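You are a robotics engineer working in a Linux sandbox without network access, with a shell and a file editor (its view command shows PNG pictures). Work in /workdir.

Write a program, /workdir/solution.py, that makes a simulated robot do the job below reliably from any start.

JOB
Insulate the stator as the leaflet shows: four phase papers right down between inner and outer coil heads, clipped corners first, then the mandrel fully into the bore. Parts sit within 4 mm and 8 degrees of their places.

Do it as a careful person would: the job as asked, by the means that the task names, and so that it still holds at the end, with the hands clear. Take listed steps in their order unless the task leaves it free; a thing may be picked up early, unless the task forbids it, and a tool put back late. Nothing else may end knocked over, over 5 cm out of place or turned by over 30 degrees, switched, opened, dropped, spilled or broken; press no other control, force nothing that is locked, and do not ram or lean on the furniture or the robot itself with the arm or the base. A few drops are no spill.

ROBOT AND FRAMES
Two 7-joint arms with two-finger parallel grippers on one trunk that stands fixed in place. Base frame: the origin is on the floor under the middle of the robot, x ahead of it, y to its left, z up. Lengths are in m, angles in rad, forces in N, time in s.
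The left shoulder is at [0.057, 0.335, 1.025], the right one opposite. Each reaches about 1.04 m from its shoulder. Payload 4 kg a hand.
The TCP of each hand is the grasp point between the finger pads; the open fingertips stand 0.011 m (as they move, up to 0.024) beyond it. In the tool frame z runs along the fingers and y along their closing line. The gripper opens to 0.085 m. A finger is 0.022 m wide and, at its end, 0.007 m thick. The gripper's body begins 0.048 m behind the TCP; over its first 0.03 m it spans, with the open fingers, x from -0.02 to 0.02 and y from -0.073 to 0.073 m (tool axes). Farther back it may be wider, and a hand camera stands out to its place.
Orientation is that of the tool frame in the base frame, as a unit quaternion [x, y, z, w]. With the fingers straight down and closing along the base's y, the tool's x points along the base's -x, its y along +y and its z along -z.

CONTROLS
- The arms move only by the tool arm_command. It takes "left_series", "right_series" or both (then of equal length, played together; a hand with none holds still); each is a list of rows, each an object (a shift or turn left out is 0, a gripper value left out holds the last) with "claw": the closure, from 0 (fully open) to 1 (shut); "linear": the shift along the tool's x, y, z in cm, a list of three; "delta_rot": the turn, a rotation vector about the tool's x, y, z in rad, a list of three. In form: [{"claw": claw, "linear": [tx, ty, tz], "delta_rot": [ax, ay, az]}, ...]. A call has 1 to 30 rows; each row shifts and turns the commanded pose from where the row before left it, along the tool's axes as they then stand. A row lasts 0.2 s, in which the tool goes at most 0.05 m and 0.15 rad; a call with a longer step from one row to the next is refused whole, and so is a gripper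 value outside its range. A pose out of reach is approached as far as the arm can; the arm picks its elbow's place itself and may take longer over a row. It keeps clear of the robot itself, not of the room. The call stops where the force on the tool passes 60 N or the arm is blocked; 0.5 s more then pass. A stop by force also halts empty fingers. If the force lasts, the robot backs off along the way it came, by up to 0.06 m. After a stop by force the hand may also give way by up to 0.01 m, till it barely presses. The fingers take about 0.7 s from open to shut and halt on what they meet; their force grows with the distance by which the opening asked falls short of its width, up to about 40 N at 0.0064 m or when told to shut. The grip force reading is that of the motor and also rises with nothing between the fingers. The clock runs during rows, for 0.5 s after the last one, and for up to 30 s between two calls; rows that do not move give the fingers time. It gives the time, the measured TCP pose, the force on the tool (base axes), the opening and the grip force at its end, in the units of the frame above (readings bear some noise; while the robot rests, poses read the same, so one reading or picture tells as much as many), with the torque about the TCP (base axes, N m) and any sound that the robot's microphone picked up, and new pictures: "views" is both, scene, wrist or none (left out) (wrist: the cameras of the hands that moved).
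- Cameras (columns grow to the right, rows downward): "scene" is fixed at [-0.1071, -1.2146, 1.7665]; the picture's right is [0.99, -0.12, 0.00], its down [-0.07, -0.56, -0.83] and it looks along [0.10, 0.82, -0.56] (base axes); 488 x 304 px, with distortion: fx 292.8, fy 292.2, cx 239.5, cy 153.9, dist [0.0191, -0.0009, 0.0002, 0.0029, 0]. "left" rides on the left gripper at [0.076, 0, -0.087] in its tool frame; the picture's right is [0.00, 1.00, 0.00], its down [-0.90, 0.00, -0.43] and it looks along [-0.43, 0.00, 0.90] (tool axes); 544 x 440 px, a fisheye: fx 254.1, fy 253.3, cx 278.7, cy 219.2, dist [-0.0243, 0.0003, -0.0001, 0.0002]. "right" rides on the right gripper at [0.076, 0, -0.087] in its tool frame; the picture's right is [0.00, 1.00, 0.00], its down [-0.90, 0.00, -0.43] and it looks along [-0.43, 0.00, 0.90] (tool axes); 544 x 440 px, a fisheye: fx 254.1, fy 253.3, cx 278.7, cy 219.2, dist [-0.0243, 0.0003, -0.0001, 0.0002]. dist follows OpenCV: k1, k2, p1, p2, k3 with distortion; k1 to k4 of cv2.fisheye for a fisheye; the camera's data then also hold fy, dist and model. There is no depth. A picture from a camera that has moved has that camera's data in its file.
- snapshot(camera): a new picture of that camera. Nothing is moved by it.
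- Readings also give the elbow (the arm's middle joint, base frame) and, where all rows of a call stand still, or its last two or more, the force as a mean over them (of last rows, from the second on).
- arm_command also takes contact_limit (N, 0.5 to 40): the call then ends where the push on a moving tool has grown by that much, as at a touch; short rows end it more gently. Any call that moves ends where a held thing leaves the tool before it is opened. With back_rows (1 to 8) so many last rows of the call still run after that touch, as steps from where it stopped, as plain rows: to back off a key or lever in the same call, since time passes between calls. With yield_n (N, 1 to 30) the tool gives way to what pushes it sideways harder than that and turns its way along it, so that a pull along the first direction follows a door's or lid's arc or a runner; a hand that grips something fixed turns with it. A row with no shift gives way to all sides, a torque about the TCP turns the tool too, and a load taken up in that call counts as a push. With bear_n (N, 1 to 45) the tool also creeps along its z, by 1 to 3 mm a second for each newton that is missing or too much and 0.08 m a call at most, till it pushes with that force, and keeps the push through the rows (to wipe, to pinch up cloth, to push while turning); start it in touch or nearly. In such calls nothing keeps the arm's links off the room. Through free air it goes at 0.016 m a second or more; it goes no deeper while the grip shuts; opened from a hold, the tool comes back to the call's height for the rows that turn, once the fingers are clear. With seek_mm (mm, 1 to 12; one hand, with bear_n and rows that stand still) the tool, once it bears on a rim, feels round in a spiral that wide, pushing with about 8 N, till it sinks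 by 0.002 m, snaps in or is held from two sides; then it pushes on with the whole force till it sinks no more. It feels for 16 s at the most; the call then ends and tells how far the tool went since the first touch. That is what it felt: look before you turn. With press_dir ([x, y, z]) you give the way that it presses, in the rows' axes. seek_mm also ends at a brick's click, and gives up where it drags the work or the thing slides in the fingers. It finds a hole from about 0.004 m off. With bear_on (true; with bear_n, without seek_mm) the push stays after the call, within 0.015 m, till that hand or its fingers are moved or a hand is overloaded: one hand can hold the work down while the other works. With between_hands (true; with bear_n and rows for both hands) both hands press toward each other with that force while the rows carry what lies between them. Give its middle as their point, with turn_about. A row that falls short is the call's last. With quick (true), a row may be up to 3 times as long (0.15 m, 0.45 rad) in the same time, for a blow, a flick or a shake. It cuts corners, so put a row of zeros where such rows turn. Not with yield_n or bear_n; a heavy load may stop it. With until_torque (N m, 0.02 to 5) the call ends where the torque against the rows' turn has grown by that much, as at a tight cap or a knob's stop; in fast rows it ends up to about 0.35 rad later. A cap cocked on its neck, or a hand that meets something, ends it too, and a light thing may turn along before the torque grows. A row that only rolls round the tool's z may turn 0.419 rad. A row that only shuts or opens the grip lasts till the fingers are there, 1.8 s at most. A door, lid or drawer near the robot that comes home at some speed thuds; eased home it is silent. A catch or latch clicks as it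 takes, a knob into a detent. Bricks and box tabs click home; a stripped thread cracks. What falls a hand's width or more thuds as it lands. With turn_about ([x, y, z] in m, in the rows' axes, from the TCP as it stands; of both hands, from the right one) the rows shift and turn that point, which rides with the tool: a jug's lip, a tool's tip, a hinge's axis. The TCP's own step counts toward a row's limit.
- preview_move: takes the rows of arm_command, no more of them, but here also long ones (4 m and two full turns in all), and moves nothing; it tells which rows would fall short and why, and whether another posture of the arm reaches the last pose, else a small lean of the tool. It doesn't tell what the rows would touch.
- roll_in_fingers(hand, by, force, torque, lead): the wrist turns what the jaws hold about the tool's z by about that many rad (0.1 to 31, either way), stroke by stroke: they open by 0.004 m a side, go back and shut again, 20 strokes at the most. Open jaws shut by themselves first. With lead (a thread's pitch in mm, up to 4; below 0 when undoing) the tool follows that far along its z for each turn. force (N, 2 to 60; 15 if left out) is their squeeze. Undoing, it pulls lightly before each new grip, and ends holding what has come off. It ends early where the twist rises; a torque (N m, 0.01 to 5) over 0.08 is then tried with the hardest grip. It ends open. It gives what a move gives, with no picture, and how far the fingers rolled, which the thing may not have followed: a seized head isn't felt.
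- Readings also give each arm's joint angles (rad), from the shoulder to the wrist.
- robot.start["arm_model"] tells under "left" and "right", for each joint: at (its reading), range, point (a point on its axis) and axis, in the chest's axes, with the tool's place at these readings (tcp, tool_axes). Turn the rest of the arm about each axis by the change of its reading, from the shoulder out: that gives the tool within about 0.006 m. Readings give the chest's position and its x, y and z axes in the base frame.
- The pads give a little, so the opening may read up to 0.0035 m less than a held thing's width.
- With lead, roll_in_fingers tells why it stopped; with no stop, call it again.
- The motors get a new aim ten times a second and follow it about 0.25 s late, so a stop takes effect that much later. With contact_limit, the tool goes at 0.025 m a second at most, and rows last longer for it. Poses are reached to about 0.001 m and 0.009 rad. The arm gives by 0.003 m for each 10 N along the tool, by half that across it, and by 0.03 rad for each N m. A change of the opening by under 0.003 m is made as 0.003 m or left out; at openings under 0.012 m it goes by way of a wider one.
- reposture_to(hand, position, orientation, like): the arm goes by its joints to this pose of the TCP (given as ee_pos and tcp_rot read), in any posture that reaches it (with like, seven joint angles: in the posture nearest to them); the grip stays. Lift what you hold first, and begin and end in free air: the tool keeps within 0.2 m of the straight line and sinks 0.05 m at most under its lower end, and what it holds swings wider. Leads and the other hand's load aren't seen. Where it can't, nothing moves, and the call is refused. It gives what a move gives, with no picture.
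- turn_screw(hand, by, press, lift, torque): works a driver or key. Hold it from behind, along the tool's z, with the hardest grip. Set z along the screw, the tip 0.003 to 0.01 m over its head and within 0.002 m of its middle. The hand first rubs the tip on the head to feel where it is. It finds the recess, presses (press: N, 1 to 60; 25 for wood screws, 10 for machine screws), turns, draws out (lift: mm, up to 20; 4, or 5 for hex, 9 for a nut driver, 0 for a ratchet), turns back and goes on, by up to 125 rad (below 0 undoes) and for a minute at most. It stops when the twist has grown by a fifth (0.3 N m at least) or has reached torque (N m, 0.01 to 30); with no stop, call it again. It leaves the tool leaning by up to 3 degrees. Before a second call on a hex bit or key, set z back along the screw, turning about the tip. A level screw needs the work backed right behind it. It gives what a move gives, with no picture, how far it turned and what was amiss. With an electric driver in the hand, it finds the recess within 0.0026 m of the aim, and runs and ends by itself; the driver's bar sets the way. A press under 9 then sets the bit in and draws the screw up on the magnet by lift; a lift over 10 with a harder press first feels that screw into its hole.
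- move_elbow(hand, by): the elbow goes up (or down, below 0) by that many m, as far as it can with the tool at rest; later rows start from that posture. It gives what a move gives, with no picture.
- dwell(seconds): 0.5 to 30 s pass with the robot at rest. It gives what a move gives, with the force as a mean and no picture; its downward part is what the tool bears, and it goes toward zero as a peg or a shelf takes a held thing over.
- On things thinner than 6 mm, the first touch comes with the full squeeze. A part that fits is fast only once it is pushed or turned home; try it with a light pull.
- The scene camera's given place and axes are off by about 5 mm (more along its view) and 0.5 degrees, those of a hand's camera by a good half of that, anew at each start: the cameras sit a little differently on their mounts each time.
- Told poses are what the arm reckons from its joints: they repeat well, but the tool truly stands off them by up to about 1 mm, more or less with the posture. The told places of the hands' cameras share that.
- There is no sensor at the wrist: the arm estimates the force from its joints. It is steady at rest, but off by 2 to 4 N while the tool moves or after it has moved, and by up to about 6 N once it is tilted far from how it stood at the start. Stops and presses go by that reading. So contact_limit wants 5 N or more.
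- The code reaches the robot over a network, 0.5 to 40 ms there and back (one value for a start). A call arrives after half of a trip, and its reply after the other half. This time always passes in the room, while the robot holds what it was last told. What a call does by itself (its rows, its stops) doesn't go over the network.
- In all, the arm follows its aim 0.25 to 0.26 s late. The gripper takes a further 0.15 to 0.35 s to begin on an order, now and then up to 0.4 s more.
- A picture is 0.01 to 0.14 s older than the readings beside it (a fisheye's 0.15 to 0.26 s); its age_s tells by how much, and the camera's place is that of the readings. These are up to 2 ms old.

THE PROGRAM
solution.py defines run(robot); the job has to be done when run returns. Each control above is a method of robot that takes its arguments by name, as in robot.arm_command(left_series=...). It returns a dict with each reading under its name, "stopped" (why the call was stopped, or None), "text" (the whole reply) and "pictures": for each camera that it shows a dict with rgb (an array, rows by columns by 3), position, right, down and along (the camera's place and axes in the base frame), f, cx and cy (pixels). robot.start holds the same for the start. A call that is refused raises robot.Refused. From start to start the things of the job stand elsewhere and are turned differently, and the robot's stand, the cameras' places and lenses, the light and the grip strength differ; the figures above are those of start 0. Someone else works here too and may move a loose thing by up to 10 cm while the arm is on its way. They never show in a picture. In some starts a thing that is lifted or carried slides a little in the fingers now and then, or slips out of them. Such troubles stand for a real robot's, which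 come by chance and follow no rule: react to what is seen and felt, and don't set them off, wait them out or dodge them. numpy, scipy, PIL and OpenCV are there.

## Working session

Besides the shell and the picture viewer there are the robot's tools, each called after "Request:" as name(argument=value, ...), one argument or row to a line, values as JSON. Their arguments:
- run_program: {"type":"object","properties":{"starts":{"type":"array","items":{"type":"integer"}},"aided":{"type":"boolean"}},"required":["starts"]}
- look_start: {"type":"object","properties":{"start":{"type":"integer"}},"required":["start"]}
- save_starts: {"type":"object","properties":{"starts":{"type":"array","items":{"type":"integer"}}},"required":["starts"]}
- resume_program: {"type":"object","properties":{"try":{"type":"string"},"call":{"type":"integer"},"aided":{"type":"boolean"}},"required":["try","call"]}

Start 0 reads:
time_s: 0.0
left_ee_pos: [0.3973, 0.2325, 1.1059]
left_tcp_rot: [0.0, 1.0, 0.0, 0.0]
left_ft_force: [0.0, 0.0, 0.0]
left_moment: [0.0, 0.0, 0.0]
left_width: 0.0852
left_grasp_force: 0.1
left_joint angles: [-0.55, 0.188, -0.997, 1.548, 0.159, 1.492, 2.688]
left_elbow: [0.1179, 0.375, 1.439]
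right_ee_pos: [0.3591, -0.1118, 1.1433]
right_tcp_rot: [0.0, 1.0, 0.0, 0.0]
right_ft_force: [0.0, 0.0, 0.0]
right_moment: [0.0, 0.0, 0.0]
right_width: 0.0852
right_grasp_force: 0.0
right_joint angles: [0.541, 0.138, -0.103, 1.4, 0.014, 1.606, 2.499]
right_elbow: [0.112, -0.3048, 1.442]
chest position: [-0.0001, -0.0001, 1.0248]
chest axes: [[1.0, -0.0002, 0.0], [0.0002, 1.0, 0.0], [0.0, 0.0, 1.0]]
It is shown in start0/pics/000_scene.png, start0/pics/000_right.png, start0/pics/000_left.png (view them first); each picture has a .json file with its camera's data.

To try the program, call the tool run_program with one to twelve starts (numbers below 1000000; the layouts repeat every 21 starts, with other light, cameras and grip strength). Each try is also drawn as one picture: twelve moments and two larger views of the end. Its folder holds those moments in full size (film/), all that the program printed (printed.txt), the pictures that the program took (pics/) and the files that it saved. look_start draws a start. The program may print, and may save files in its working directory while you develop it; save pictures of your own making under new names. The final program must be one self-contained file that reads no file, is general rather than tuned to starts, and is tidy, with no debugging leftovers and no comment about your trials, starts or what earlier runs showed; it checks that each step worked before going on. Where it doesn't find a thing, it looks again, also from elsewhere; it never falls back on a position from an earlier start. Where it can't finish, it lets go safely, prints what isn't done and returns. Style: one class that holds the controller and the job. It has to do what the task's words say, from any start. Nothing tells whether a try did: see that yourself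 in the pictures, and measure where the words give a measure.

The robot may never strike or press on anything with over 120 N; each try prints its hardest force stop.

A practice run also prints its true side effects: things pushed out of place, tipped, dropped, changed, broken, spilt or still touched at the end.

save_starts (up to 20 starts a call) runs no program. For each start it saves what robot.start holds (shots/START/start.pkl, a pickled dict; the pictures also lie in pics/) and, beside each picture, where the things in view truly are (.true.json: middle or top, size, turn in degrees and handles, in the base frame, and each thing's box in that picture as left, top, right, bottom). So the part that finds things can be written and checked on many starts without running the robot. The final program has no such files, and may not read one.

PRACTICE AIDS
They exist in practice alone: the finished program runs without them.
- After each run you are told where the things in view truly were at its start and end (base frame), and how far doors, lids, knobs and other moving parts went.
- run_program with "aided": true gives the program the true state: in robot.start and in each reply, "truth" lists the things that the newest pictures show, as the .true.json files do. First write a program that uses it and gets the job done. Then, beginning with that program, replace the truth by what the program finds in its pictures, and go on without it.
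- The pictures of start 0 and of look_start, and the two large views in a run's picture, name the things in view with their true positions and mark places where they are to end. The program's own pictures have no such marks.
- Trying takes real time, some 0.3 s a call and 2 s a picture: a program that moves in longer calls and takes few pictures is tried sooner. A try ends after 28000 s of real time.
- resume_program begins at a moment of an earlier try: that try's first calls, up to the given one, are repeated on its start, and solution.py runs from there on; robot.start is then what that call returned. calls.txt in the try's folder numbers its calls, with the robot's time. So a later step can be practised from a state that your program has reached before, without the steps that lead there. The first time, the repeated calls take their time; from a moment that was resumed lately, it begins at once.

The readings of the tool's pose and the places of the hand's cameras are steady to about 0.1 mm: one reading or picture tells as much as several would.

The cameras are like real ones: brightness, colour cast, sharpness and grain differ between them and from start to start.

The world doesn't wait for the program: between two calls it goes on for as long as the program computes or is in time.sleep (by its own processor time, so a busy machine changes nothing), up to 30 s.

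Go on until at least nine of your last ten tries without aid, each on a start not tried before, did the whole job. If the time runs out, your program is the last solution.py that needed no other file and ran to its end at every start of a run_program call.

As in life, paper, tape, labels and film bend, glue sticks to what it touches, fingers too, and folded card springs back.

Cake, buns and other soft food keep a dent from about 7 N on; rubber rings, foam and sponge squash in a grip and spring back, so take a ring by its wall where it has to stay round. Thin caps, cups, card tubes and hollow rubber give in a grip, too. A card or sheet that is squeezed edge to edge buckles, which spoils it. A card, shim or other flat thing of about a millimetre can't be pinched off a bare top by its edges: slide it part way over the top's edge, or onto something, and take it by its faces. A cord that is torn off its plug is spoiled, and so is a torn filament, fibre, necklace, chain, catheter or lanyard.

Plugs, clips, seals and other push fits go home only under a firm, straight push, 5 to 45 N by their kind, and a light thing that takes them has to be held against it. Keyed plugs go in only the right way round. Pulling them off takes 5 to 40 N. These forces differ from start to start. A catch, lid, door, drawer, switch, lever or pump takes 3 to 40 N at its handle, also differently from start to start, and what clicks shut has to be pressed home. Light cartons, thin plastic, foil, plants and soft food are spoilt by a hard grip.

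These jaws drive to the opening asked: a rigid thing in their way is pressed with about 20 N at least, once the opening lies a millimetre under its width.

```bash
cd /workdir; ls -laR . | head -60; for f in start0/pics/*.json; do echo $f; cat $f; echo; done; nproc; python3 -c "import cv2, scipy, numpy; print(cv2.__version__, scipy.__version__, numpy.__version__)"
```

```text
.:
total 16
drwxr-xr-x  4 agent agent 4096 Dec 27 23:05 .
drwxr-xr-x 22 root  root  4096 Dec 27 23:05 ..
drwxr-xr-x  2 agent agent 4096 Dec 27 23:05 pics
drwxr-xr-x  3 agent agent 4096 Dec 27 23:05 start0

./pics:
total 8
drwxr-xr-x 2 agent agent 4096 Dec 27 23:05 .
drwxr-xr-x 4 agent agent 4096 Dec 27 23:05 ..

./start0:
total 12
drwxr-xr-x 3 agent agent 4096 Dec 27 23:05 .
drwxr-xr-x 4 agent agent 4096 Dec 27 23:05 ..
drwxr-xr-x 2 agent agent 4096 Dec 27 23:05 pics

./start0/pics:
total 896
drwxr-xr-x 2 agent agent   4096 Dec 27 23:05 .
drwxr-xr-x 3 agent agent   4096 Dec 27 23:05 ..
-rw-r--r-- 1 agent agent    272 Jan  1  1970 000_left.json
-rw-r--r-- 1 agent agent 300541 Jan  1  1970 000_left.png
-rw-r--r-- 1 agent agent    271 Jan  1  1970 000_right.json
-rw-r--r-- 1 agent agent 353812 Jan  1  1970 000_right.png
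-rw-r--r-- 1 agent agent    277 Jan  1  1970 000_scene.json
-rw-r--r-- 1 agent agent 236934 Jan  1  1970 000_scene.png
start0/pics/000_left.json
{"position": [0.3222, 0.2322, 1.1934], "right": [-0.0004, 1.0, 0.0004], "down": [0.9035, 0.0003, 0.4286], "along": [0.4286, 0.0005, -0.9035], "f": 254.1, "cx": 278.7, "cy": 219.2, "fy": 253.3, "dist": [-0.0243, 0.0003, -0.0001, 0.0002], "model": "fisheye", "age_s": 0.171}
start0/pics/000_right.json
{"position": [0.2829, -0.1112, 1.2302], "right": [0.0003, 1.0, 0.0001], "down": [0.9032, -0.0002, 0.4291], "along": [0.4291, -0.0, -0.9032], "f": 254.1, "cx": 278.7, "cy": 219.2, "fy": 253.3, "dist": [-0.0243, 0.0003, -0.0001, 0.0002], "model": "fisheye", "age_s": 0.181}
start0/pics/000_scene.json
{"position": [-0.1071, -1.2146, 1.7665], "right": [0.9932, -0.1164, 0.0], "down": [-0.0655, -0.5592, -0.8264], "along": [0.0962, 0.8208, -0.563], "f": 292.8, "cx": 239.5, "cy": 153.9, "fy": 292.2, "dist": [0.0191, -0.0009, 0.0002, 0.0029, 0], "model": "radial", "age_s": 0.121}
2
4.12.0 1.16.1 2.3.5
```

View /workdir/start0/pics/000_scene.png

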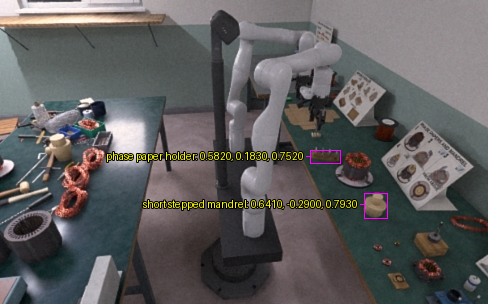

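View /workdir/start0/pics/000_right.png

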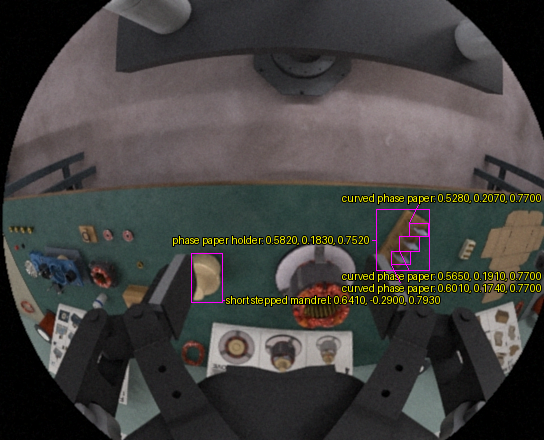

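View /workdir/start0/pics/000_left.png

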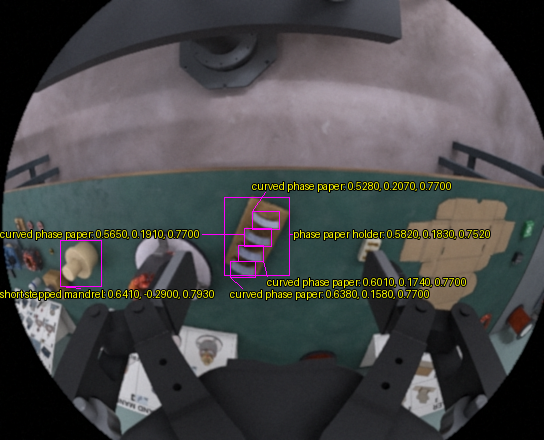

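Request:
save_starts(
  starts=[0,1,2,3,4,5,6,7,8,9,10,11,12,13,14,15,16,17,18,19],
)

```text
shots/0: start.pkl, pics/000_scene.true.json, pics/000_right.true.json, pics/000_left.true.json
shots/1: start.pkl, pics/000_scene.true.json, pics/000_right.true.json, pics/000_left.true.json
shots/2: start.pkl, pics/000_scene.true.json, pics/000_right.true.json, pics/000_left.true.json
shots/3: start.pkl, pics/000_scene.true.json, pics/000_right.true.json, pics/000_left.true.json
shots/4: start.pkl, pics/000_scene.true.json, pics/000_right.true.json, pics/000_left.true.json
shots/5: start.pkl, pics/000_scene.true.json, pics/000_right.true.json, pics/000_left.true.json
shots/6: start.pkl, pics/000_scene.true.json, pics/000_right.true.json, pics/000_left.true.json
shots/7: start.pkl, pics/000_scene.true.json, pics/000_right.true.json, pics/000_left.true.json
shots/8: start.pkl, pics/000_scene.true.json, pics/000_right.true.json, pics/000_left.true.json
shots/9: start.pkl, pics/000_scene.true.json, pics/000_right.true.json, pics/000_left.true.json
shots/10: start.pkl, pics/000_scene.true.json, pics/000_right.true.json, pics/000_left.true.json
shots/11: start.pkl, pics/000_scene.true.json, pics/000_right.true.json, pics/000_left.true.json
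shots/12: start.pkl, pics/000_scene.true.json, pics/000_right.true.json, pics/000_left.true.json
shots/13: start.pkl, pics/000_scene.true.json, pics/000_right.true.json, pics/000_left.true.json
shots/14: start.pkl, pics/000_scene.true.json, pics/000_right.true.json, pics/000_left.true.json
shots/15: start.pkl, pics/000_scene.true.json, pics/000_right.true.json, pics/000_left.true.json
shots/16: start.pkl, pics/000_scene.true.json, pics/000_right.true.json, pics/000_left.true.json
shots/17: start.pkl, pics/000_scene.true.json, pics/000_right.true.json, pics/000_left.true.json
shots/18: start.pkl, pics/000_scene.true.json, pics/000_right.true.json, pics/000_left.true.json
shots/19: start.pkl, pics/000_scene.true.json, pics/000_right.true.json, pics/000_left.true.json
```

```bash
cd /workdir; ls -R shots/0; for f in shots/0/pics/*.true.json; do echo $f; cat $f; echo; done; python3 -c "
import pickle
d=pickle.load(open('shots/0/start.pkl','rb'))
for k,v in d.items():
    if k=='pictures':
        for c,p in v.items(): print(c,{a:(b.shape if hasattr(b,'shape') else b) for a,b in p.items()})
    else: print(k,':',v)
"
```

```text
shots/0:
pics
start.pkl

shots/0/pics:
000_left.json
000_left.png
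000_left.true.json
000_right.json
000_right.png
000_right.true.json
000_scene.json
000_scene.png
000_scene.true.json
shots/0/pics/000_left.true.json
{"time_s": 0.0, "things": [{"name": "curved phase paper", "centre": [0.528, 0.207, 0.77], "size": [0.008, 0.051, 0.036], "yaw": -24.0, "tilt": 0, "foot_top_z": [0.752, 0.788], "box": [252, 211, 279, 229]}, {"name": "curved phase paper", "centre": [0.565, 0.191, 0.77], "size": [0.008, 0.051, 0.036], "yaw": -24.0, "tilt": 0, "foot_top_z": [0.752, 0.788], "box": [244, 228, 271, 246]}, {"name": "curved phase paper", "centre": [0.601, 0.174, 0.77], "size": [0.008, 0.051, 0.036], "yaw": -24.0, "tilt": 0, "foot_top_z": [0.752, 0.788], "box": [238, 245, 263, 261]}, {"name": "curved phase paper", "centre": [0.638, 0.158, 0.77], "size": [0.008, 0.051, 0.036], "yaw": -24.0, "tilt": 0, "foot_top_z": [0.752, 0.788], "box": [230, 261, 255, 277]}, {"name": "short stepped mandrel", "centre": [0.641, -0.29, 0.793], "size": [0.092, 0.092, 0.107], "yaw": 126.0, "tilt": 0, "foot_top_z": [0.74, 0.847], "box": [60, 240, 101, 286]}, {"name": "phase paper holder", "centre": [0.582, 0.183, 0.752], "size": [0.164, 0.08, 0.024], "yaw": -24.0, "tilt": 0, "foot_top_z": [0.74, 0.764], "box": [224, 197, 289, 275]}]}
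shots/0/pics/000_right.true.json
{"time_s": 0.0, "things": [{"name": "curved phase paper", "centre": [0.528, 0.207, 0.77], "size": [0.008, 0.051, 0.036], "yaw": -24.0, "tilt": 0, "foot_top_z": [0.752, 0.788], "box": [409, 223, 428, 236]}, {"name": "curved phase paper", "centre": [0.565, 0.191, 0.77], "size": [0.008, 0.051, 0.036], "yaw": -24.0, "tilt": 0, "foot_top_z": [0.752, 0.788], "box": [399, 236, 419, 251]}, {"name": "curved phase paper", "centre": [0.601, 0.174, 0.77], "size": [0.008, 0.051, 0.036], "yaw": -24.0, "tilt": 0, "foot_top_z": [0.752, 0.788], "box": [391, 251, 410, 264]}, {"name": "curved phase paper", "centre": [0.638, 0.158, 0.77], "size": [0.008, 0.051, 0.036], "yaw": -24.0, "tilt": 0, "foot_top_z": [0.752, 0.788]}, {"name": "short stepped mandrel", "centre": [0.641, -0.29, 0.793], "size": [0.092, 0.092, 0.107], "yaw": 126.0, "tilt": 0, "foot_top_z": [0.74, 0.847], "box": [191, 253, 222, 302]}, {"name": "phase paper holder", "centre": [0.582, 0.183, 0.752], "size": [0.164, 0.08, 0.024], "yaw": -24.0, "tilt": 0, "foot_top_z": [0.74, 0.764], "box": [376, 209, 429, 270]}]}
shots/0/pics/000_scene.true.json
{"time_s": 0.0, "things": [{"name": "curved phase paper", "centre": [0.528, 0.207, 0.77], "size": [0.008, 0.051, 0.036], "yaw": -24.0, "tilt": 0, "foot_top_z": [0.752, 0.788]}, {"name": "curved phase paper", "centre": [0.565, 0.191, 0.77], "size": [0.008, 0.051, 0.036], "yaw": -24.0, "tilt": 0, "foot_top_z": [0.752, 0.788]}, {"name": "curved phase paper", "centre": [0.601, 0.174, 0.77], "size": [0.008, 0.051, 0.036], "yaw": -24.0, "tilt": 0, "foot_top_z": [0.752, 0.788]}, {"name": "curved phase paper", "centre": [0.638, 0.158, 0.77], "size": [0.008, 0.051, 0.036], "yaw": -24.0, "tilt": 0, "foot_top_z": [0.752, 0.788]}, {"name": "short stepped mandrel",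 "centre": [0.641, -0.29, 0.793], "size": [0.092, 0.092, 0.107], "yaw": 126.0, "tilt": 0, "foot_top_z": [0.74, 0.847], "box": [364, 193, 387, 218]}, {"name": "phase paper holder", "centre": [0.582, 0.183, 0.752], "size": [0.164, 0.08, 0.024], "yaw": -24.0, "tilt": 0, "foot_top_z": [0.74, 0.764], "box": [310, 150, 340, 163]}]}
stopped : None
text : time_s: 0.0
left_ee_pos: [0.3973, 0.2325, 1.1059]
left_tcp_rot: [0.0, 1.0, 0.0, 0.0]
left_ft_force: [0.0, 0.0, 0.0]
left_moment: [0.0, 0.0, 0.0]
left_width: 0.0852
left_grasp_force: 0.1
left_joint angles: [-0.55, 0.188, -0.997, 1.548, 0.159, 1.492, 2.688]
left_elbow: [0.1179, 0.375, 1.439]
right_ee_pos: [0.3591, -0.1118, 1.1433]
right_tcp_rot: [0.0, 1.0, 0.0, 0.0]
right_ft_force: [0.0, 0.0, 0.0]
right_moment: [0.0, 0.0, 0.0]
right_width: 0.0852
right_grasp_force: 0.0
right_joint angles: [0.541, 0.138, -0.103, 1.4, 0.014, 1.606, 2.499]
right_elbow: [0.112, -0.3048, 1.442]
chest position: [-0.0001, -0.0001, 1.0248]
chest axes: [[1.0, -0.0002, 0.0], [0.0002, 1.0, 0.0], [0.0, 0.0, 1.0]]
time_s : 0.0
left_ee_pos : [0.3973, 0.2325, 1.1059]
left_tcp_rot : [0.0, 1.0, 0.0, 0.0]
left_ft_force : [0.0, 0.0, 0.0]
left_moment : [0.0, 0.0, 0.0]
left_width : 0.0852
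left_grasp_force : 0.1
left_joint angles : [-0.55, 0.188, -0.997, 1.548, 0.159, 1.492, 2.688]
left_elbow : [0.1179, 0.375, 1.439]
right_ee_pos : [0.3591, -0.1118, 1.1433]
right_tcp_rot : [0.0, 1.0, 0.0, 0.0]
right_ft_force : [0.0, 0.0, 0.0]
right_moment : [0.0, 0.0, 0.0]
right_width : 0.0852
right_grasp_force : 0.0
right_joint angles : [0.541, 0.138, -0.103, 1.4, 0.014, 1.606, 2.499]
right_elbow : [0.112, -0.3048, 1.442]
chest position : [-0.0001, -0.0001, 1.0248]
chest axes : [[1.0, -0.0002, 0.0], [0.0002, 1.0, 0.0], [0.0, 0.0, 1.0]]
scene {'position': (3,), 'right': (3,), 'down': (3,), 'along': (3,), 'f': 292.8, 'cx': 239.5, 'cy': 153.9, 'fy': 292.2, 'dist': (5,), 'model': 'radial', 'age_s': 0.121, 'rgb': (304, 488, 3)}
right {'position': (3,), 'right': (3,), 'down': (3,), 'along': (3,), 'f': 254.1, 'cx': 278.7, 'cy': 219.2, 'fy': 253.3, 'dist': (4,), 'model': 'fisheye', 'age_s': 0.181, 'rgb': (440, 544, 3)}
left {'position': (3,), 'right': (3,), 'down': (3,), 'along': (3,), 'f': 254.1, 'cx': 278.7, 'cy': 219.2, 'fy': 253.3, 'dist': (4,), 'model': 'fisheye', 'age_s': 0.171, 'rgb': (440, 544, 3)}
arm_model : {'left': {'at': [-0.54908, 0.18815, -0.99728, 1.54723, 0.15813, 1.49278, 2.68816], 'range': [[-3.05433, 3.05433], [-2.19911, 2.19911], [-3.05433, 3.05433], [0.03491, 2.53073], [-3.05433, 3.05433], [-2.04204, 2.04204], [-3.05433, 3.05433]], 'point': [[0.06, 0.33, -0.1284], [0.0572, 0.3346, 0.0], [0.0874, 0.3606, 0.2067], [0.1183, 0.3754, 0.4143], [0.3025, 0.2789, 0.399], [0.3974, 0.2325, 0.3907], [0.3973, 0.2324, 0.2233]], 'axis': [[0.0, 0.0, -1.0], [-0.522, 0.853, 0.0], [0.1595, 0.0976, 0.9824], [0.4206, 0.8936, -0.1571], [0.8966, -0.4358, -0.0784], [0.4371, 0.8994, 0.0], [-0.0005, 0.0002, -1.0]], 'slides': [False, False, False, False, False, False, False], 'tcp': [0.3972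, 0.2324, 0.0812], 'tool_axes': [[-1.0, -0.001, 0.0005], [-0.001, 1.0, 0.0002], [-0.0005, 0.0002, -1.0]]}, 'right': {'at': [0.5414, 0.13718, -0.1021, 1.39993, 0.01396, 1.60483, 2.49966], 'range': [[-3.05433, 3.05433], [-2.19911, 2.19911], [-3.05433, 3.05433], [0.03491, 2.53073], [-3.05433, 3.05433], [-2.04204, 2.04204], [-3.05433, 3.05433]], 'point': [[0.06, -0.33, -0.1284], [0.0628, -0.3346, 0.0], [0.0907, -0.3252, 0.2084], [0.1116, -0.3053, 0.4169], [0.2746, -0.1754, 0.4241], [0.3592, -0.1119, 0.4278], [0.3592, -0.1117, 0.2603]], 'axis': [[0.0, 0.0, 1.0], [-0.5154, 0.8569, 0.0], [-0.1172, -0.0705, -0.9906], [-0.5993, 0.8004, 0.014], [-0.8003, -0.5986, -0.0343], [-0.599, 0.8008, 0.0], [-0.0002, -0.0001, 1.0]], 'slides': [False, False, False, False, False, False, False], 'tcp': [0.3592, -0.1117, 0.1183], 'tool_axes': [[-1.0, -0.0002, -0.0002], [-0.0002, 1.0, 0.0001], [0.0002, 0.0001, -1.0]]}}
```

Request:
save_starts(
  starts=[20],
)

```text
shots/20: start.pkl, pics/000_scene.true.json, pics/000_right.true.json, pics/000_left.true.json
```

```bash
cd /workdir; python3 -c "
import json,pickle,glob
for s in range(21):
    th={}
    for c in ['scene','left','right']:
        for t in json.load(open(f'shots/{s}/pics/000_{c}.true.json'))['things']:
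            th[(t['name'],tuple(t['centre']))]=t
    d=pickle.load(open(f'shots/{s}/start.pkl','rb'))
    print(s,d['left_ee_pos'],d['right_ee_pos'],d['chest position'],d['pictures']['scene']['position'], d['pictures']['left']['f'], d['pictures']['left']['rgb'].shape)
    for k,t in th.items():
        print('    ',t['name'],t['centre'],t['size'],t['yaw'],t['foot_top_z'])
"
python3 -c "
import cv2,numpy as np
for c in ['scene','left','right']:
    ims=[cv2.imread(f'/workdir/shots/{s}/pics/000_{c}.png') for s in range(12)]
    m=np.vstack([np.hstack(ims[i*3:i*3+3]) for i in range(4)])
    cv2.imwrite(f'/workdir/pics/m_{c}.png',m)
"
```

```text
0 [0.3973, 0.2325, 1.1059] [0.3591, -0.1118, 1.1433] [-0.0001, -0.0001, 1.0248] [-0.1071 -1.2146  1.7665] 254.1 (440, 544, 3)
     curved phase paper [0.528, 0.207, 0.77] [0.008, 0.051, 0.036] -24.0 [0.752, 0.788]
     curved phase paper [0.565, 0.191, 0.77] [0.008, 0.051, 0.036] -24.0 [0.752, 0.788]
     curved phase paper [0.601, 0.174, 0.77] [0.008, 0.051, 0.036] -24.0 [0.752, 0.788]
     curved phase paper [0.638, 0.158, 0.77] [0.008, 0.051, 0.036] -24.0 [0.752, 0.788]
     short stepped mandrel [0.641, -0.29, 0.793] [0.092, 0.092, 0.107] 126.0 [0.74, 0.847]
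     phase paper holder [0.582, 0.183, 0.752] [0.164, 0.08, 0.024] -24.0 [0.74, 0.764]
1 [0.4132, 0.2016, 1.1213] [0.4294, -0.1637, 1.1262] [0.0, -0.0, 1.0247] [-0.412  -0.4711  2.2864] 254.1 (440, 544, 3)
     curved phase paper [0.606, 0.071, 0.77] [0.008, 0.051, 0.036] -9.0 [0.752, 0.788]
     curved phase paper [0.646, 0.065, 0.77] [0.008, 0.051, 0.036] -9.0 [0.752, 0.788]
     curved phase paper [0.686, 0.059, 0.77] [0.008, 0.051, 0.036] -9.0 [0.752, 0.788]
     curved phase paper [0.725, 0.053, 0.77] [0.008, 0.051, 0.036] -9.0 [0.752, 0.788]
     short stepped mandrel [0.746, -0.27, 0.793] [0.092, 0.092, 0.107] -70.0 [0.74, 0.847]
     cream terminal board [0.61, 0.33, 0.751] [0.056, 0.036, 0.023] -10.0 [0.74, 0.763]
2 [0.4086, 0.211, 1.1414] [0.4428, -0.1226, 1.1152] [-0.0001, 0.0, 1.0247] [ 0.0837 -0.358   2.3401] 254.1 (440, 544, 3)
     curved phase paper [0.496, 0.19, 0.77] [0.008, 0.051, 0.036] -12.0 [0.752, 0.788]
     curved phase paper [0.536, 0.182, 0.77] [0.008, 0.051, 0.036] -12.0 [0.752, 0.788]
     curved phase paper [0.575, 0.173, 0.77] [0.008, 0.051, 0.036] -12.0 [0.752, 0.788]
     curved phase paper [0.614, 0.165, 0.77] [0.008, 0.051, 0.036] -12.0 [0.752, 0.788]
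     short stepped mandrel [0.712, -0.226, 0.793] [0.092, 0.092, 0.107] -76.0 [0.74, 0.847]
     phase paper holder [0.553, 0.178, 0.752] [0.164, 0.08, 0.024] -12.0 [0.74, 0.764]
3 [0.465, 0.2812, 1.0406] [0.3684, -0.0753, 1.1426] [-0.0001, 0.0, 1.0249] [-0.2815 -0.4184  2.3295] 254.1 (440, 544, 3)
     curved phase paper [0.624, 0.16, 0.77] [0.008, 0.051, 0.036] 29.0 [0.752, 0.788]
     curved phase paper [0.659, 0.18, 0.77] [0.008, 0.051, 0.036] 29.0 [0.752, 0.788]
     curved phase paper [0.694, 0.199, 0.77] [0.008, 0.051, 0.036] 29.0 [0.752, 0.788]
     curved phase paper [0.728, 0.219, 0.77] [0.008, 0.051, 0.036] 29.0 [0.752, 0.788]
     short stepped mandrel [0.543, -0.249, 0.793] [0.092, 0.092, 0.107] -105.0 [0.74, 0.847]
     cream terminal board [0.61, 0.38, 0.751] [0.056, 0.036, 0.023] -10.0 [0.74, 0.763]
     phase paper holder [0.675, 0.189, 0.752] [0.164, 0.08, 0.024] 29.0 [0.74, 0.764]Traceback (most recent call last):
  File "<string>", line 11, in <module>
    print('    ',t['name'],t['centre'],t['size'],t['yaw'],t['foot_top_z'])
                                       ~^^^^^^^^
KeyError: 'size'
```

View /workdir/pics/m_scene.png

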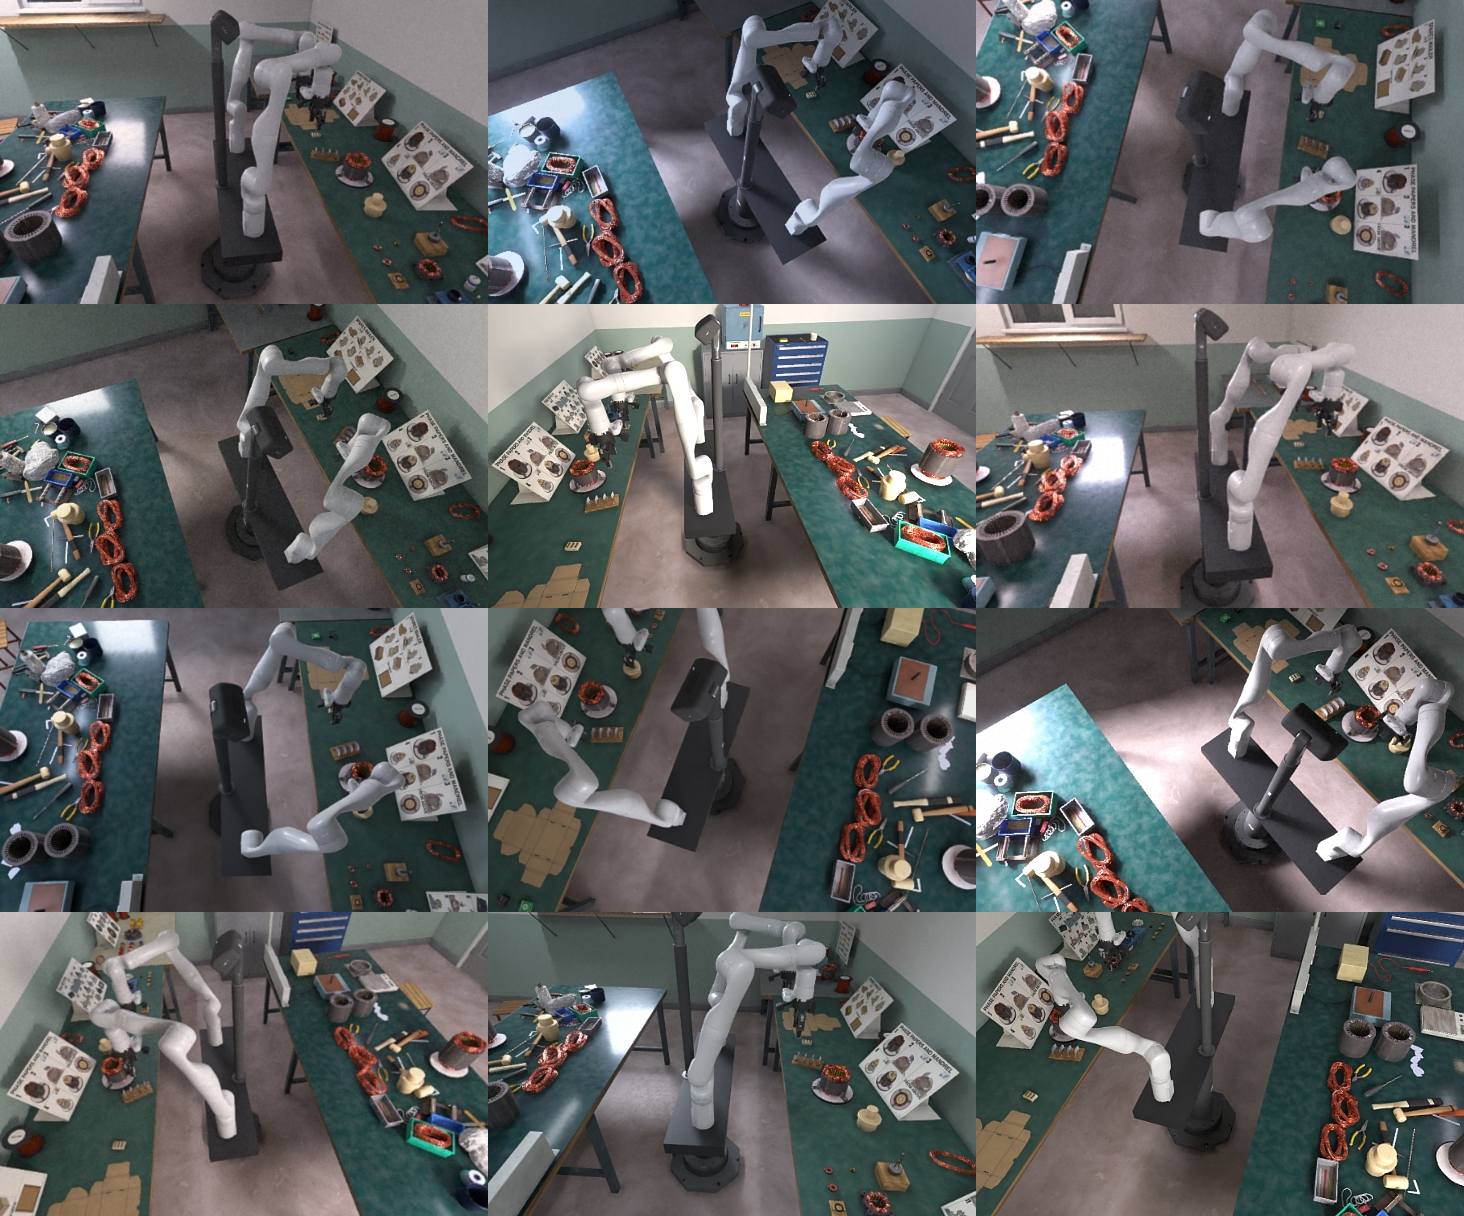

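View /workdir/pics/m_right.png

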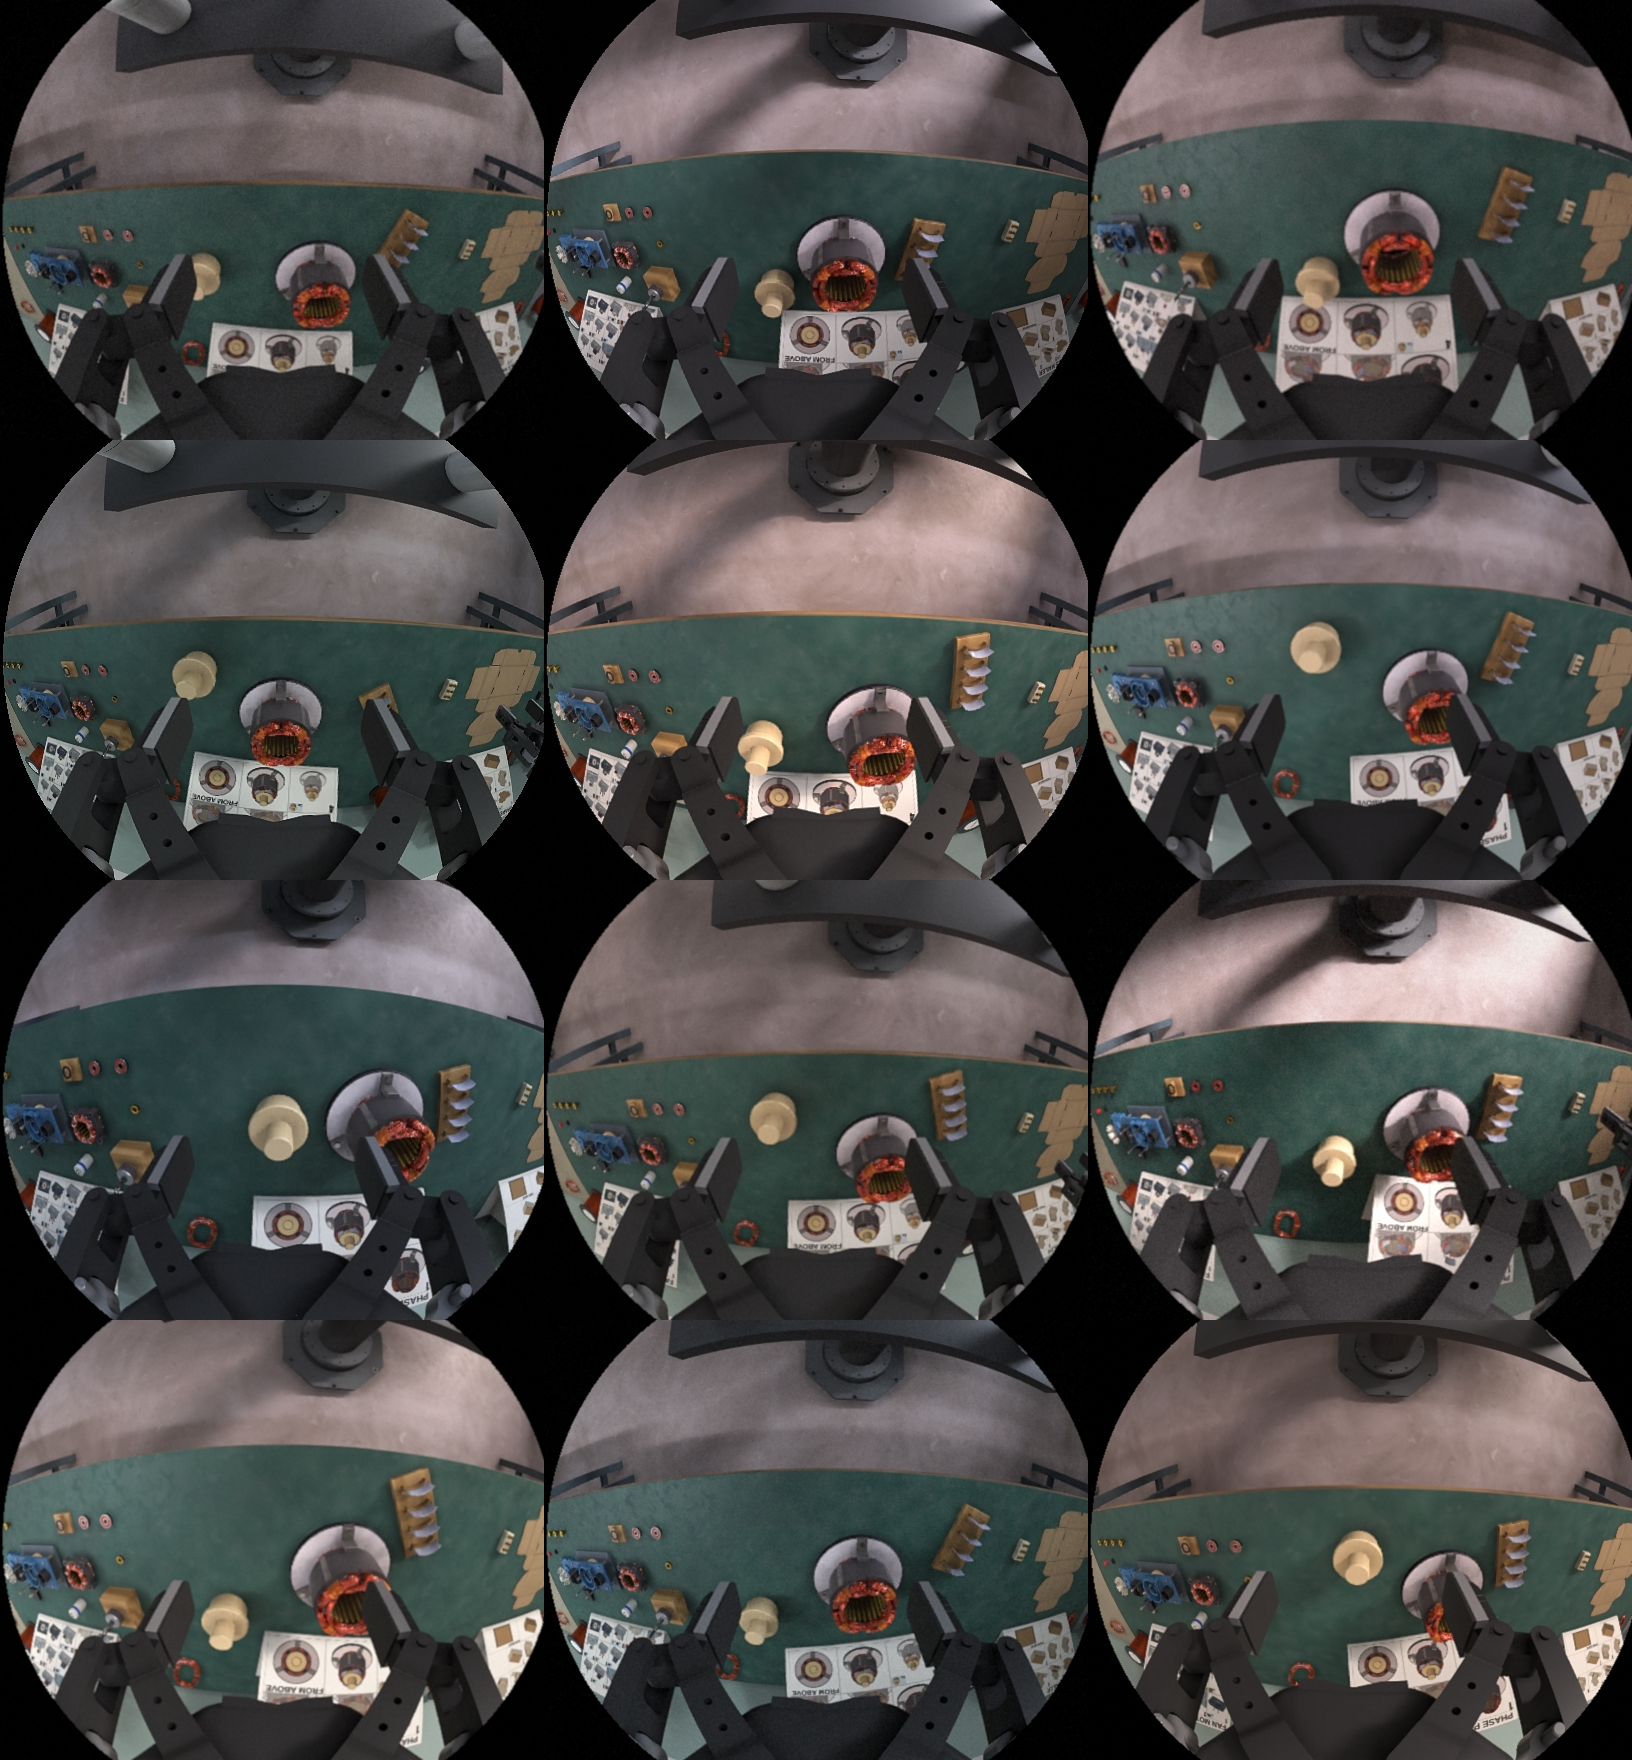

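```bash
cd /workdir; python3 -c "
import json,pickle,glob
seen=set()
for s in range(21):
    th={}
    for c in ['scene','left','right']:
        for t in json.load(open(f'shots/{s}/pics/000_{c}.true.json'))['things']:
            t.pop('box',None)
            th[json.dumps(t)]=t
    d=pickle.load(open(f'shots/{s}/start.pkl','rb'))
    print(s,d['left_ee_pos'],d['right_ee_pos'],d['pictures']['left']['f'], d['pictures']['left']['rgb'].shape)
    n=0
    for k,t in th.items():
        if t['name']=='curved phase paper':
            n+=1
            if n>1: continue
        if 'size' in t and t['name'] in seen:
            if 'terminal' not in t['name']: print('    ',t['name'][:12],t['centre'],t['yaw'])
        else: print('    ',t)
        seen.add(t['name'])
"
```

```text
0 [0.3973, 0.2325, 1.1059] [0.3591, -0.1118, 1.1433] 254.1 (440, 544, 3)
     {'name': 'curved phase paper', 'centre': [0.528, 0.207, 0.77], 'size': [0.008, 0.051, 0.036], 'yaw': -24.0, 'tilt': 0, 'foot_top_z': [0.752, 0.788]}
     {'name': 'short stepped mandrel', 'centre': [0.641, -0.29, 0.793], 'size': [0.092, 0.092, 0.107], 'yaw': 126.0, 'tilt': 0, 'foot_top_z': [0.74, 0.847]}
     {'name': 'phase paper holder', 'centre': [0.582, 0.183, 0.752], 'size': [0.164, 0.08, 0.024], 'yaw': -24.0, 'tilt': 0, 'foot_top_z': [0.74, 0.764]}
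1 [0.4132, 0.2016, 1.1213] [0.4294, -0.1637, 1.1262] 254.1 (440, 544, 3)
     curved phase [0.606, 0.071, 0.77] -9.0
     short steppe [0.746, -0.27, 0.793] -70.0
     {'name': 'cream terminal board', 'centre': [0.61, 0.33, 0.751], 'size': [0.056, 0.036, 0.023], 'yaw': -10.0, 'tilt': 0, 'foot_top_z': [0.74, 0.763]}
2 [0.4086, 0.211, 1.1414] [0.4428, -0.1226, 1.1152] 254.1 (440, 544, 3)
     curved phase [0.496, 0.19, 0.77] -12.0
     short steppe [0.712, -0.226, 0.793] -76.0
     phase paper  [0.553, 0.178, 0.752] -12.0
3 [0.465, 0.2812, 1.0406] [0.3684, -0.0753, 1.1426] 254.1 (440, 544, 3)
     curved phase [0.624, 0.16, 0.77] 29.0
     short steppe [0.543, -0.249, 0.793] -105.0
     phase paper  [0.675, 0.189, 0.752] 29.0
     {'name': 'brown spares mailer right inner wall', 'centre': [0.6, 0.498, 0.741], 'handles': [[0.6, 0.477, 0.741]], 'moves': 'turns', 'axis': [-1.0, 0.0, 0.0], 'pivot': [0.6, 0.527, 0.741], 'now': 0.0, 'shut_open': [90.0, 0.0]}
     {'name': 'brown spares mailer right wall top', 'centre': [0.6, 0.53, 0.741], 'moves': 'turns', 'axis': [-1.0, 0.0, 0.0], 'pivot': [0.6, 0.534, 0.741], 'now': 0.0, 'shut_open': [90.0, 0.0]}
     {'name': 'brown spares mailer right front ear', 'centre': [0.516, 0.57, 0.741], 'handles': [[0.52, 0.55, 0.741]], 'moves': 'turns', 'axis': [-1.0, 0.0, 0.0], 'pivot': [0.514, 0.595, 0.741], 'now': -0.0, 'shut_open': [90.0, 0.0]}
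     {'name': 'brown spares mailer right outer wall', 'centre': [0.6, 0.562, 0.741], 'moves': 'turns', 'axis': [-1.0, 0.0, 0.0], 'pivot': [0.6, 0.592, 0.741], 'now': -0.0, 'shut_open': [90.0, 0.0]}
4 [0.4335, 0.3273, 1.1079] [0.4534, -0.0768, 1.056] 254.1 (440, 544, 3)
     curved phase [0.538, 0.212, 0.77] 11.0
     short steppe [0.747, -0.201, 0.793] -173.0
     phase paper  [0.596, 0.223, 0.752] 11.0
5 [0.4964, 0.3831, 1.0415] [0.4476, -0.106, 1.1252] 254.1 (440, 544, 3)
     curved phase [0.514, 0.231, 0.77] -15.0
     short steppe [0.552, -0.197, 0.793] -60.0
     phase paper  [0.57, 0.216, 0.752] -15.0
     {'name': 'brown spares mailer right inner wall', 'centre': [0.6, 0.598, 0.741], 'handles': [[0.6, 0.577, 0.741]], 'moves': 'turns', 'axis': [-1.0, 0.0, 0.0], 'pivot': [0.6, 0.627, 0.741], 'now': 0.0, 'shut_open': [90.0, 0.0]}
     {'name': 'brown spares mailer right wall top', 'centre': [0.6, 0.63, 0.741], 'moves': 'turns', 'axis': [-1.0, 0.0, 0.0], 'pivot': [0.6, 0.634, 0.741], 'now': 0.0, 'shut_open': [90.0, 0.0]}
     {'name': 'brown spares mailer right front ear', 'centre': [0.516, 0.67, 0.741], 'handles': [[0.52, 0.65, 0.741]], 'moves': 'turns', 'axis': [-1.0, 0.0, 0.0], 'pivot': [0.514, 0.695, 0.741], 'now': -0.0, 'shut_open': [90.0, 0.0]}
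     {'name': 'brown spares mailer right outer wall', 'centre': [0.6, 0.662, 0.741], 'moves': 'turns', 'axis': [-1.0, 0.0, 0.0], 'pivot': [0.6, 0.692, 0.741], 'now': -0.0, 'shut_open': [90.0, 0.0]}
6 [0.4728, 0.2673, 1.0579] [0.5207, -0.1551, 1.0389] 254.1 (440, 544, 3)
     curved phase [0.583, 0.192, 0.77] 16.0
     short steppe [0.657, -0.152, 0.793] -78.0
     phase paper  [0.64, 0.207, 0.752] 16.0
     {'name': 'ball bearing', 'centre': [0.56, -0.44, 0.744], 'size': [0.03, 0.03, 0.009], 'yaw': -90.0, 'tilt': 0, 'foot_top_z': [0.74, 0.749]}
     {'name': 'brass spacer', 'centre': [0.65, -0.43, 0.744], 'size': [0.017, 0.017, 0.008], 'yaw': -90.0, 'tilt': 0, 'foot_top_z': [0.74, 0.748]}
7 [0.5165, 0.1695, 1.0361] [0.3871, -0.2481, 1.1288] 254.1 (440, 544, 3)
     curved phase [0.5, 0.022, 0.77] 19.0
     short steppe [0.558, -0.345, 0.793] -78.0
     phase paper  [0.555, 0.041, 0.752] 19.0
     {'name': 'brown spares mailer right inner wall', 'centre': [0.6, 0.448, 0.741], 'handles': [[0.6, 0.427, 0.741]], 'moves': 'turns', 'axis': [-1.0, 0.0, 0.0], 'pivot': [0.6, 0.477, 0.741], 'now': 0.0, 'shut_open': [90.0, 0.0]}
     {'name': 'brown spares mailer right wall top', 'centre': [0.6, 0.48, 0.741], 'moves': 'turns', 'axis': [-1.0, 0.0, 0.0], 'pivot': [0.6, 0.484, 0.741], 'now': 0.0, 'shut_open': [90.0, 0.0]}
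8 [0.4854, 0.2448, 1.0374] [0.4473, -0.1061, 1.1307] 254.1 (440, 544, 3)
     curved phase [0.565, 0.206, 0.77] -5.0
     short steppe [0.726, -0.175, 0.793] -63.0
     phase paper  [0.623, 0.201, 0.752] -5.0
9 [0.4392, 0.1358, 1.1139] [0.4873, -0.2406, 1.0621] 254.1 (440, 544, 3)
     curved phase [0.497, -0.005, 0.77] 22.0
     short steppe [0.762, -0.345, 0.793] -96.0
     phase paper  [0.551, 0.017, 0.752] 22.0
10 [0.4172, 0.194, 1.1153] [0.4352, -0.1484, 1.1218] 254.1 (440, 544, 3)
     curved phase [0.529, 0.184, 0.77] -19.0
     short steppe [0.768, -0.296, 0.793] 38.0
     phase paper  [0.584, 0.165, 0.752] -19.0
11 [0.4513, 0.303, 1.0761] [0.4487, -0.1015, 1.114] 254.1 (440, 544, 3)
     curved phase [0.576, 0.229, 0.77] 11.0
     short steppe [0.612, -0.114, 0.793] -101.0
     phase paper  [0.633, 0.24, 0.752] 11.0
12 [0.4667, 0.2784, 1.0368] [0.4509, -0.0912, 1.0393] 254.1 (440, 544, 3)
     curved phase [0.621, 0.19, 0.77] 29.0
     short steppe [0.709, -0.25, 0.793] 26.0
     phase paper  [0.672, 0.218, 0.752] 29.0
     {'name': 'brown spares mailer right inner wall', 'centre': [0.6, 0.548, 0.741], 'handles': [[0.6, 0.527, 0.741]], 'moves': 'turns', 'axis': [-1.0, 0.0, 0.0], 'pivot': [0.6, 0.577, 0.741], 'now': 0.0, 'shut_open': [90.0, 0.0]}
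     {'name': 'brown spares mailer right wall top', 'centre': [0.6, 0.58, 0.741], 'moves': 'turns', 'axis': [-1.0, 0.0, 0.0], 'pivot': [0.6, 0.584, 0.741], 'now': 0.0, 'shut_open': [90.0, 0.0]}
13 [0.3982, 0.2294, 1.1001] [0.4533, -0.0769, 1.1096] 254.1 (440, 544, 3)
     curved phase [0.651, 0.266, 0.77] -14.0
     short steppe [0.642, -0.154, 0.793] -105.0
14 [0.3979, 0.2308, 1.1428] [0.3669, -0.0818, 1.1372] 254.1 (440, 544, 3)
     curved phase [0.564, 0.156, 0.77] 19.0
     short steppe [0.717, -0.214, 0.793] -70.0
15 [0.4597, -0.0174, 1.1435] [0.2943, -0.4568, 1.1208] 254.1 (440, 544, 3)
     curved phase [0.696, -0.348, 0.77] -72.0
     short steppe [0.506, -0.627, 0.793] -131.0
16 [0.437, 0.1441, 1.1411] [0.3828, -0.2549, 1.1396] 254.1 (440, 544, 3)
     curved phase [0.572, -0.006, 0.77] 20.0
     short steppe [0.717, -0.361, 0.793] -119.0
17 [0.4514, 0.4356, 1.1221] [0.3749, -0.0253, 1.0924] 254.1 (440, 544, 3)
     curved phase [0.538, 0.272, 0.77] -8.0
     short steppe [0.627, -0.09, 0.793] -80.0
     phase paper  [0.596, 0.264, 0.752] -8.0
18 [0.472, 0.269, 1.0713] [0.4235, -0.1792, 1.0982] 254.1 (440, 544, 3)
     curved phase [0.599, 0.151, 0.77] 2.0
     short steppe [0.615, -0.208, 0.793] -53.0
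     phase paper  [0.657, 0.154, 0.752] 2.0
19 [0.406, 0.2164, 1.0934] [0.454, -0.0725, 1.0541] 254.1 (440, 544, 3)
     curved phase [0.637, 0.209, 0.77] -4.0
     short steppe [0.598, -0.183, 0.793] -110.0
20 [0.4614, 0.2876, 1.0575] [0.4316, -0.161, 1.1351] 254.1 (440, 544, 3)
     curved phase [0.605, 0.149, 0.77] 25.0
     short steppe [0.635, -0.258, 0.793] 177.0
     phase paper  [0.658, 0.174, 0.752] 25.0
```

Request:
look_start(
  start=3,
)

```text
time_s: 0.0
left_ee_pos: [0.465, 0.2812, 1.0406]
left_tcp_rot: [0.0, 1.0, -0.001, 0.0]
left_ft_force: [0.0, 0.0, 0.0]
left_moment: [0.0, 0.0, 0.0]
left_width: 0.0853
left_grasp_force: 0.1
left_joint angles: [-0.244, 0.288, -0.48, 1.573, 0.134, 1.312, 2.889]
left_elbow: [0.1721, 0.3639, 1.4291]
right_ee_pos: [0.3684, -0.0753, 1.1426]
right_tcp_rot: [0.0, 1.0, 0.0, 0.0]
right_ft_force: [0.0, 0.0, 0.0]
right_moment: [0.0, 0.0, 0.0]
right_width: 0.0853
right_grasp_force: 0.0
right_joint angles: [0.686, 0.206, -0.002, 1.316, 0.0, 1.62, 2.454]
right_elbow: [0.13, -0.28, 1.437]
chest position: [-0.0001, 0.0, 1.0249]
chest axes: [[1.0, -0.0002, 0.0], [0.0002, 1.0, 0.0], [0.0, 0.0, 1.0]]
pictures: runs/003_start3/pics/000_scene.png, runs/003_start3/pics/000_right.png, runs/003_start3/pics/000_left.png
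```

View /workdir/runs/003_start3/pics/000_right.png

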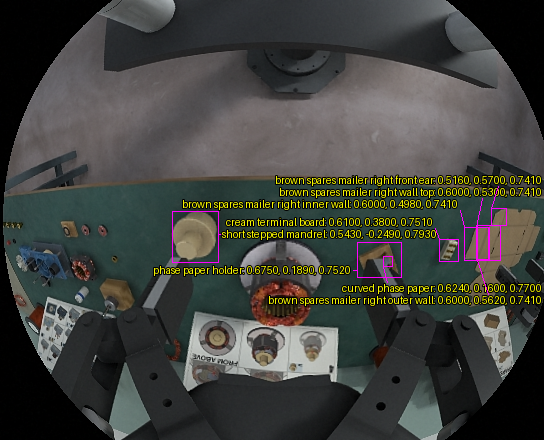

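```bash
cd /workdir; python3 -c "
import cv2,numpy as np
ims=[cv2.imread(f'/workdir/shots/15/pics/000_{c}.png') for c in ['left','right','scene']]
ims[2]=cv2.resize(ims[2],(706,440))
cv2.imwrite('pics/a.png',np.hstack(ims))
"; ls runs/003_start3 runs/003_start3/pics
```

```text
runs/003_start3:
pics

runs/003_start3/pics:
000_left.json
000_left.png
000_right.json
000_right.png
000_scene.json
000_scene.png
```

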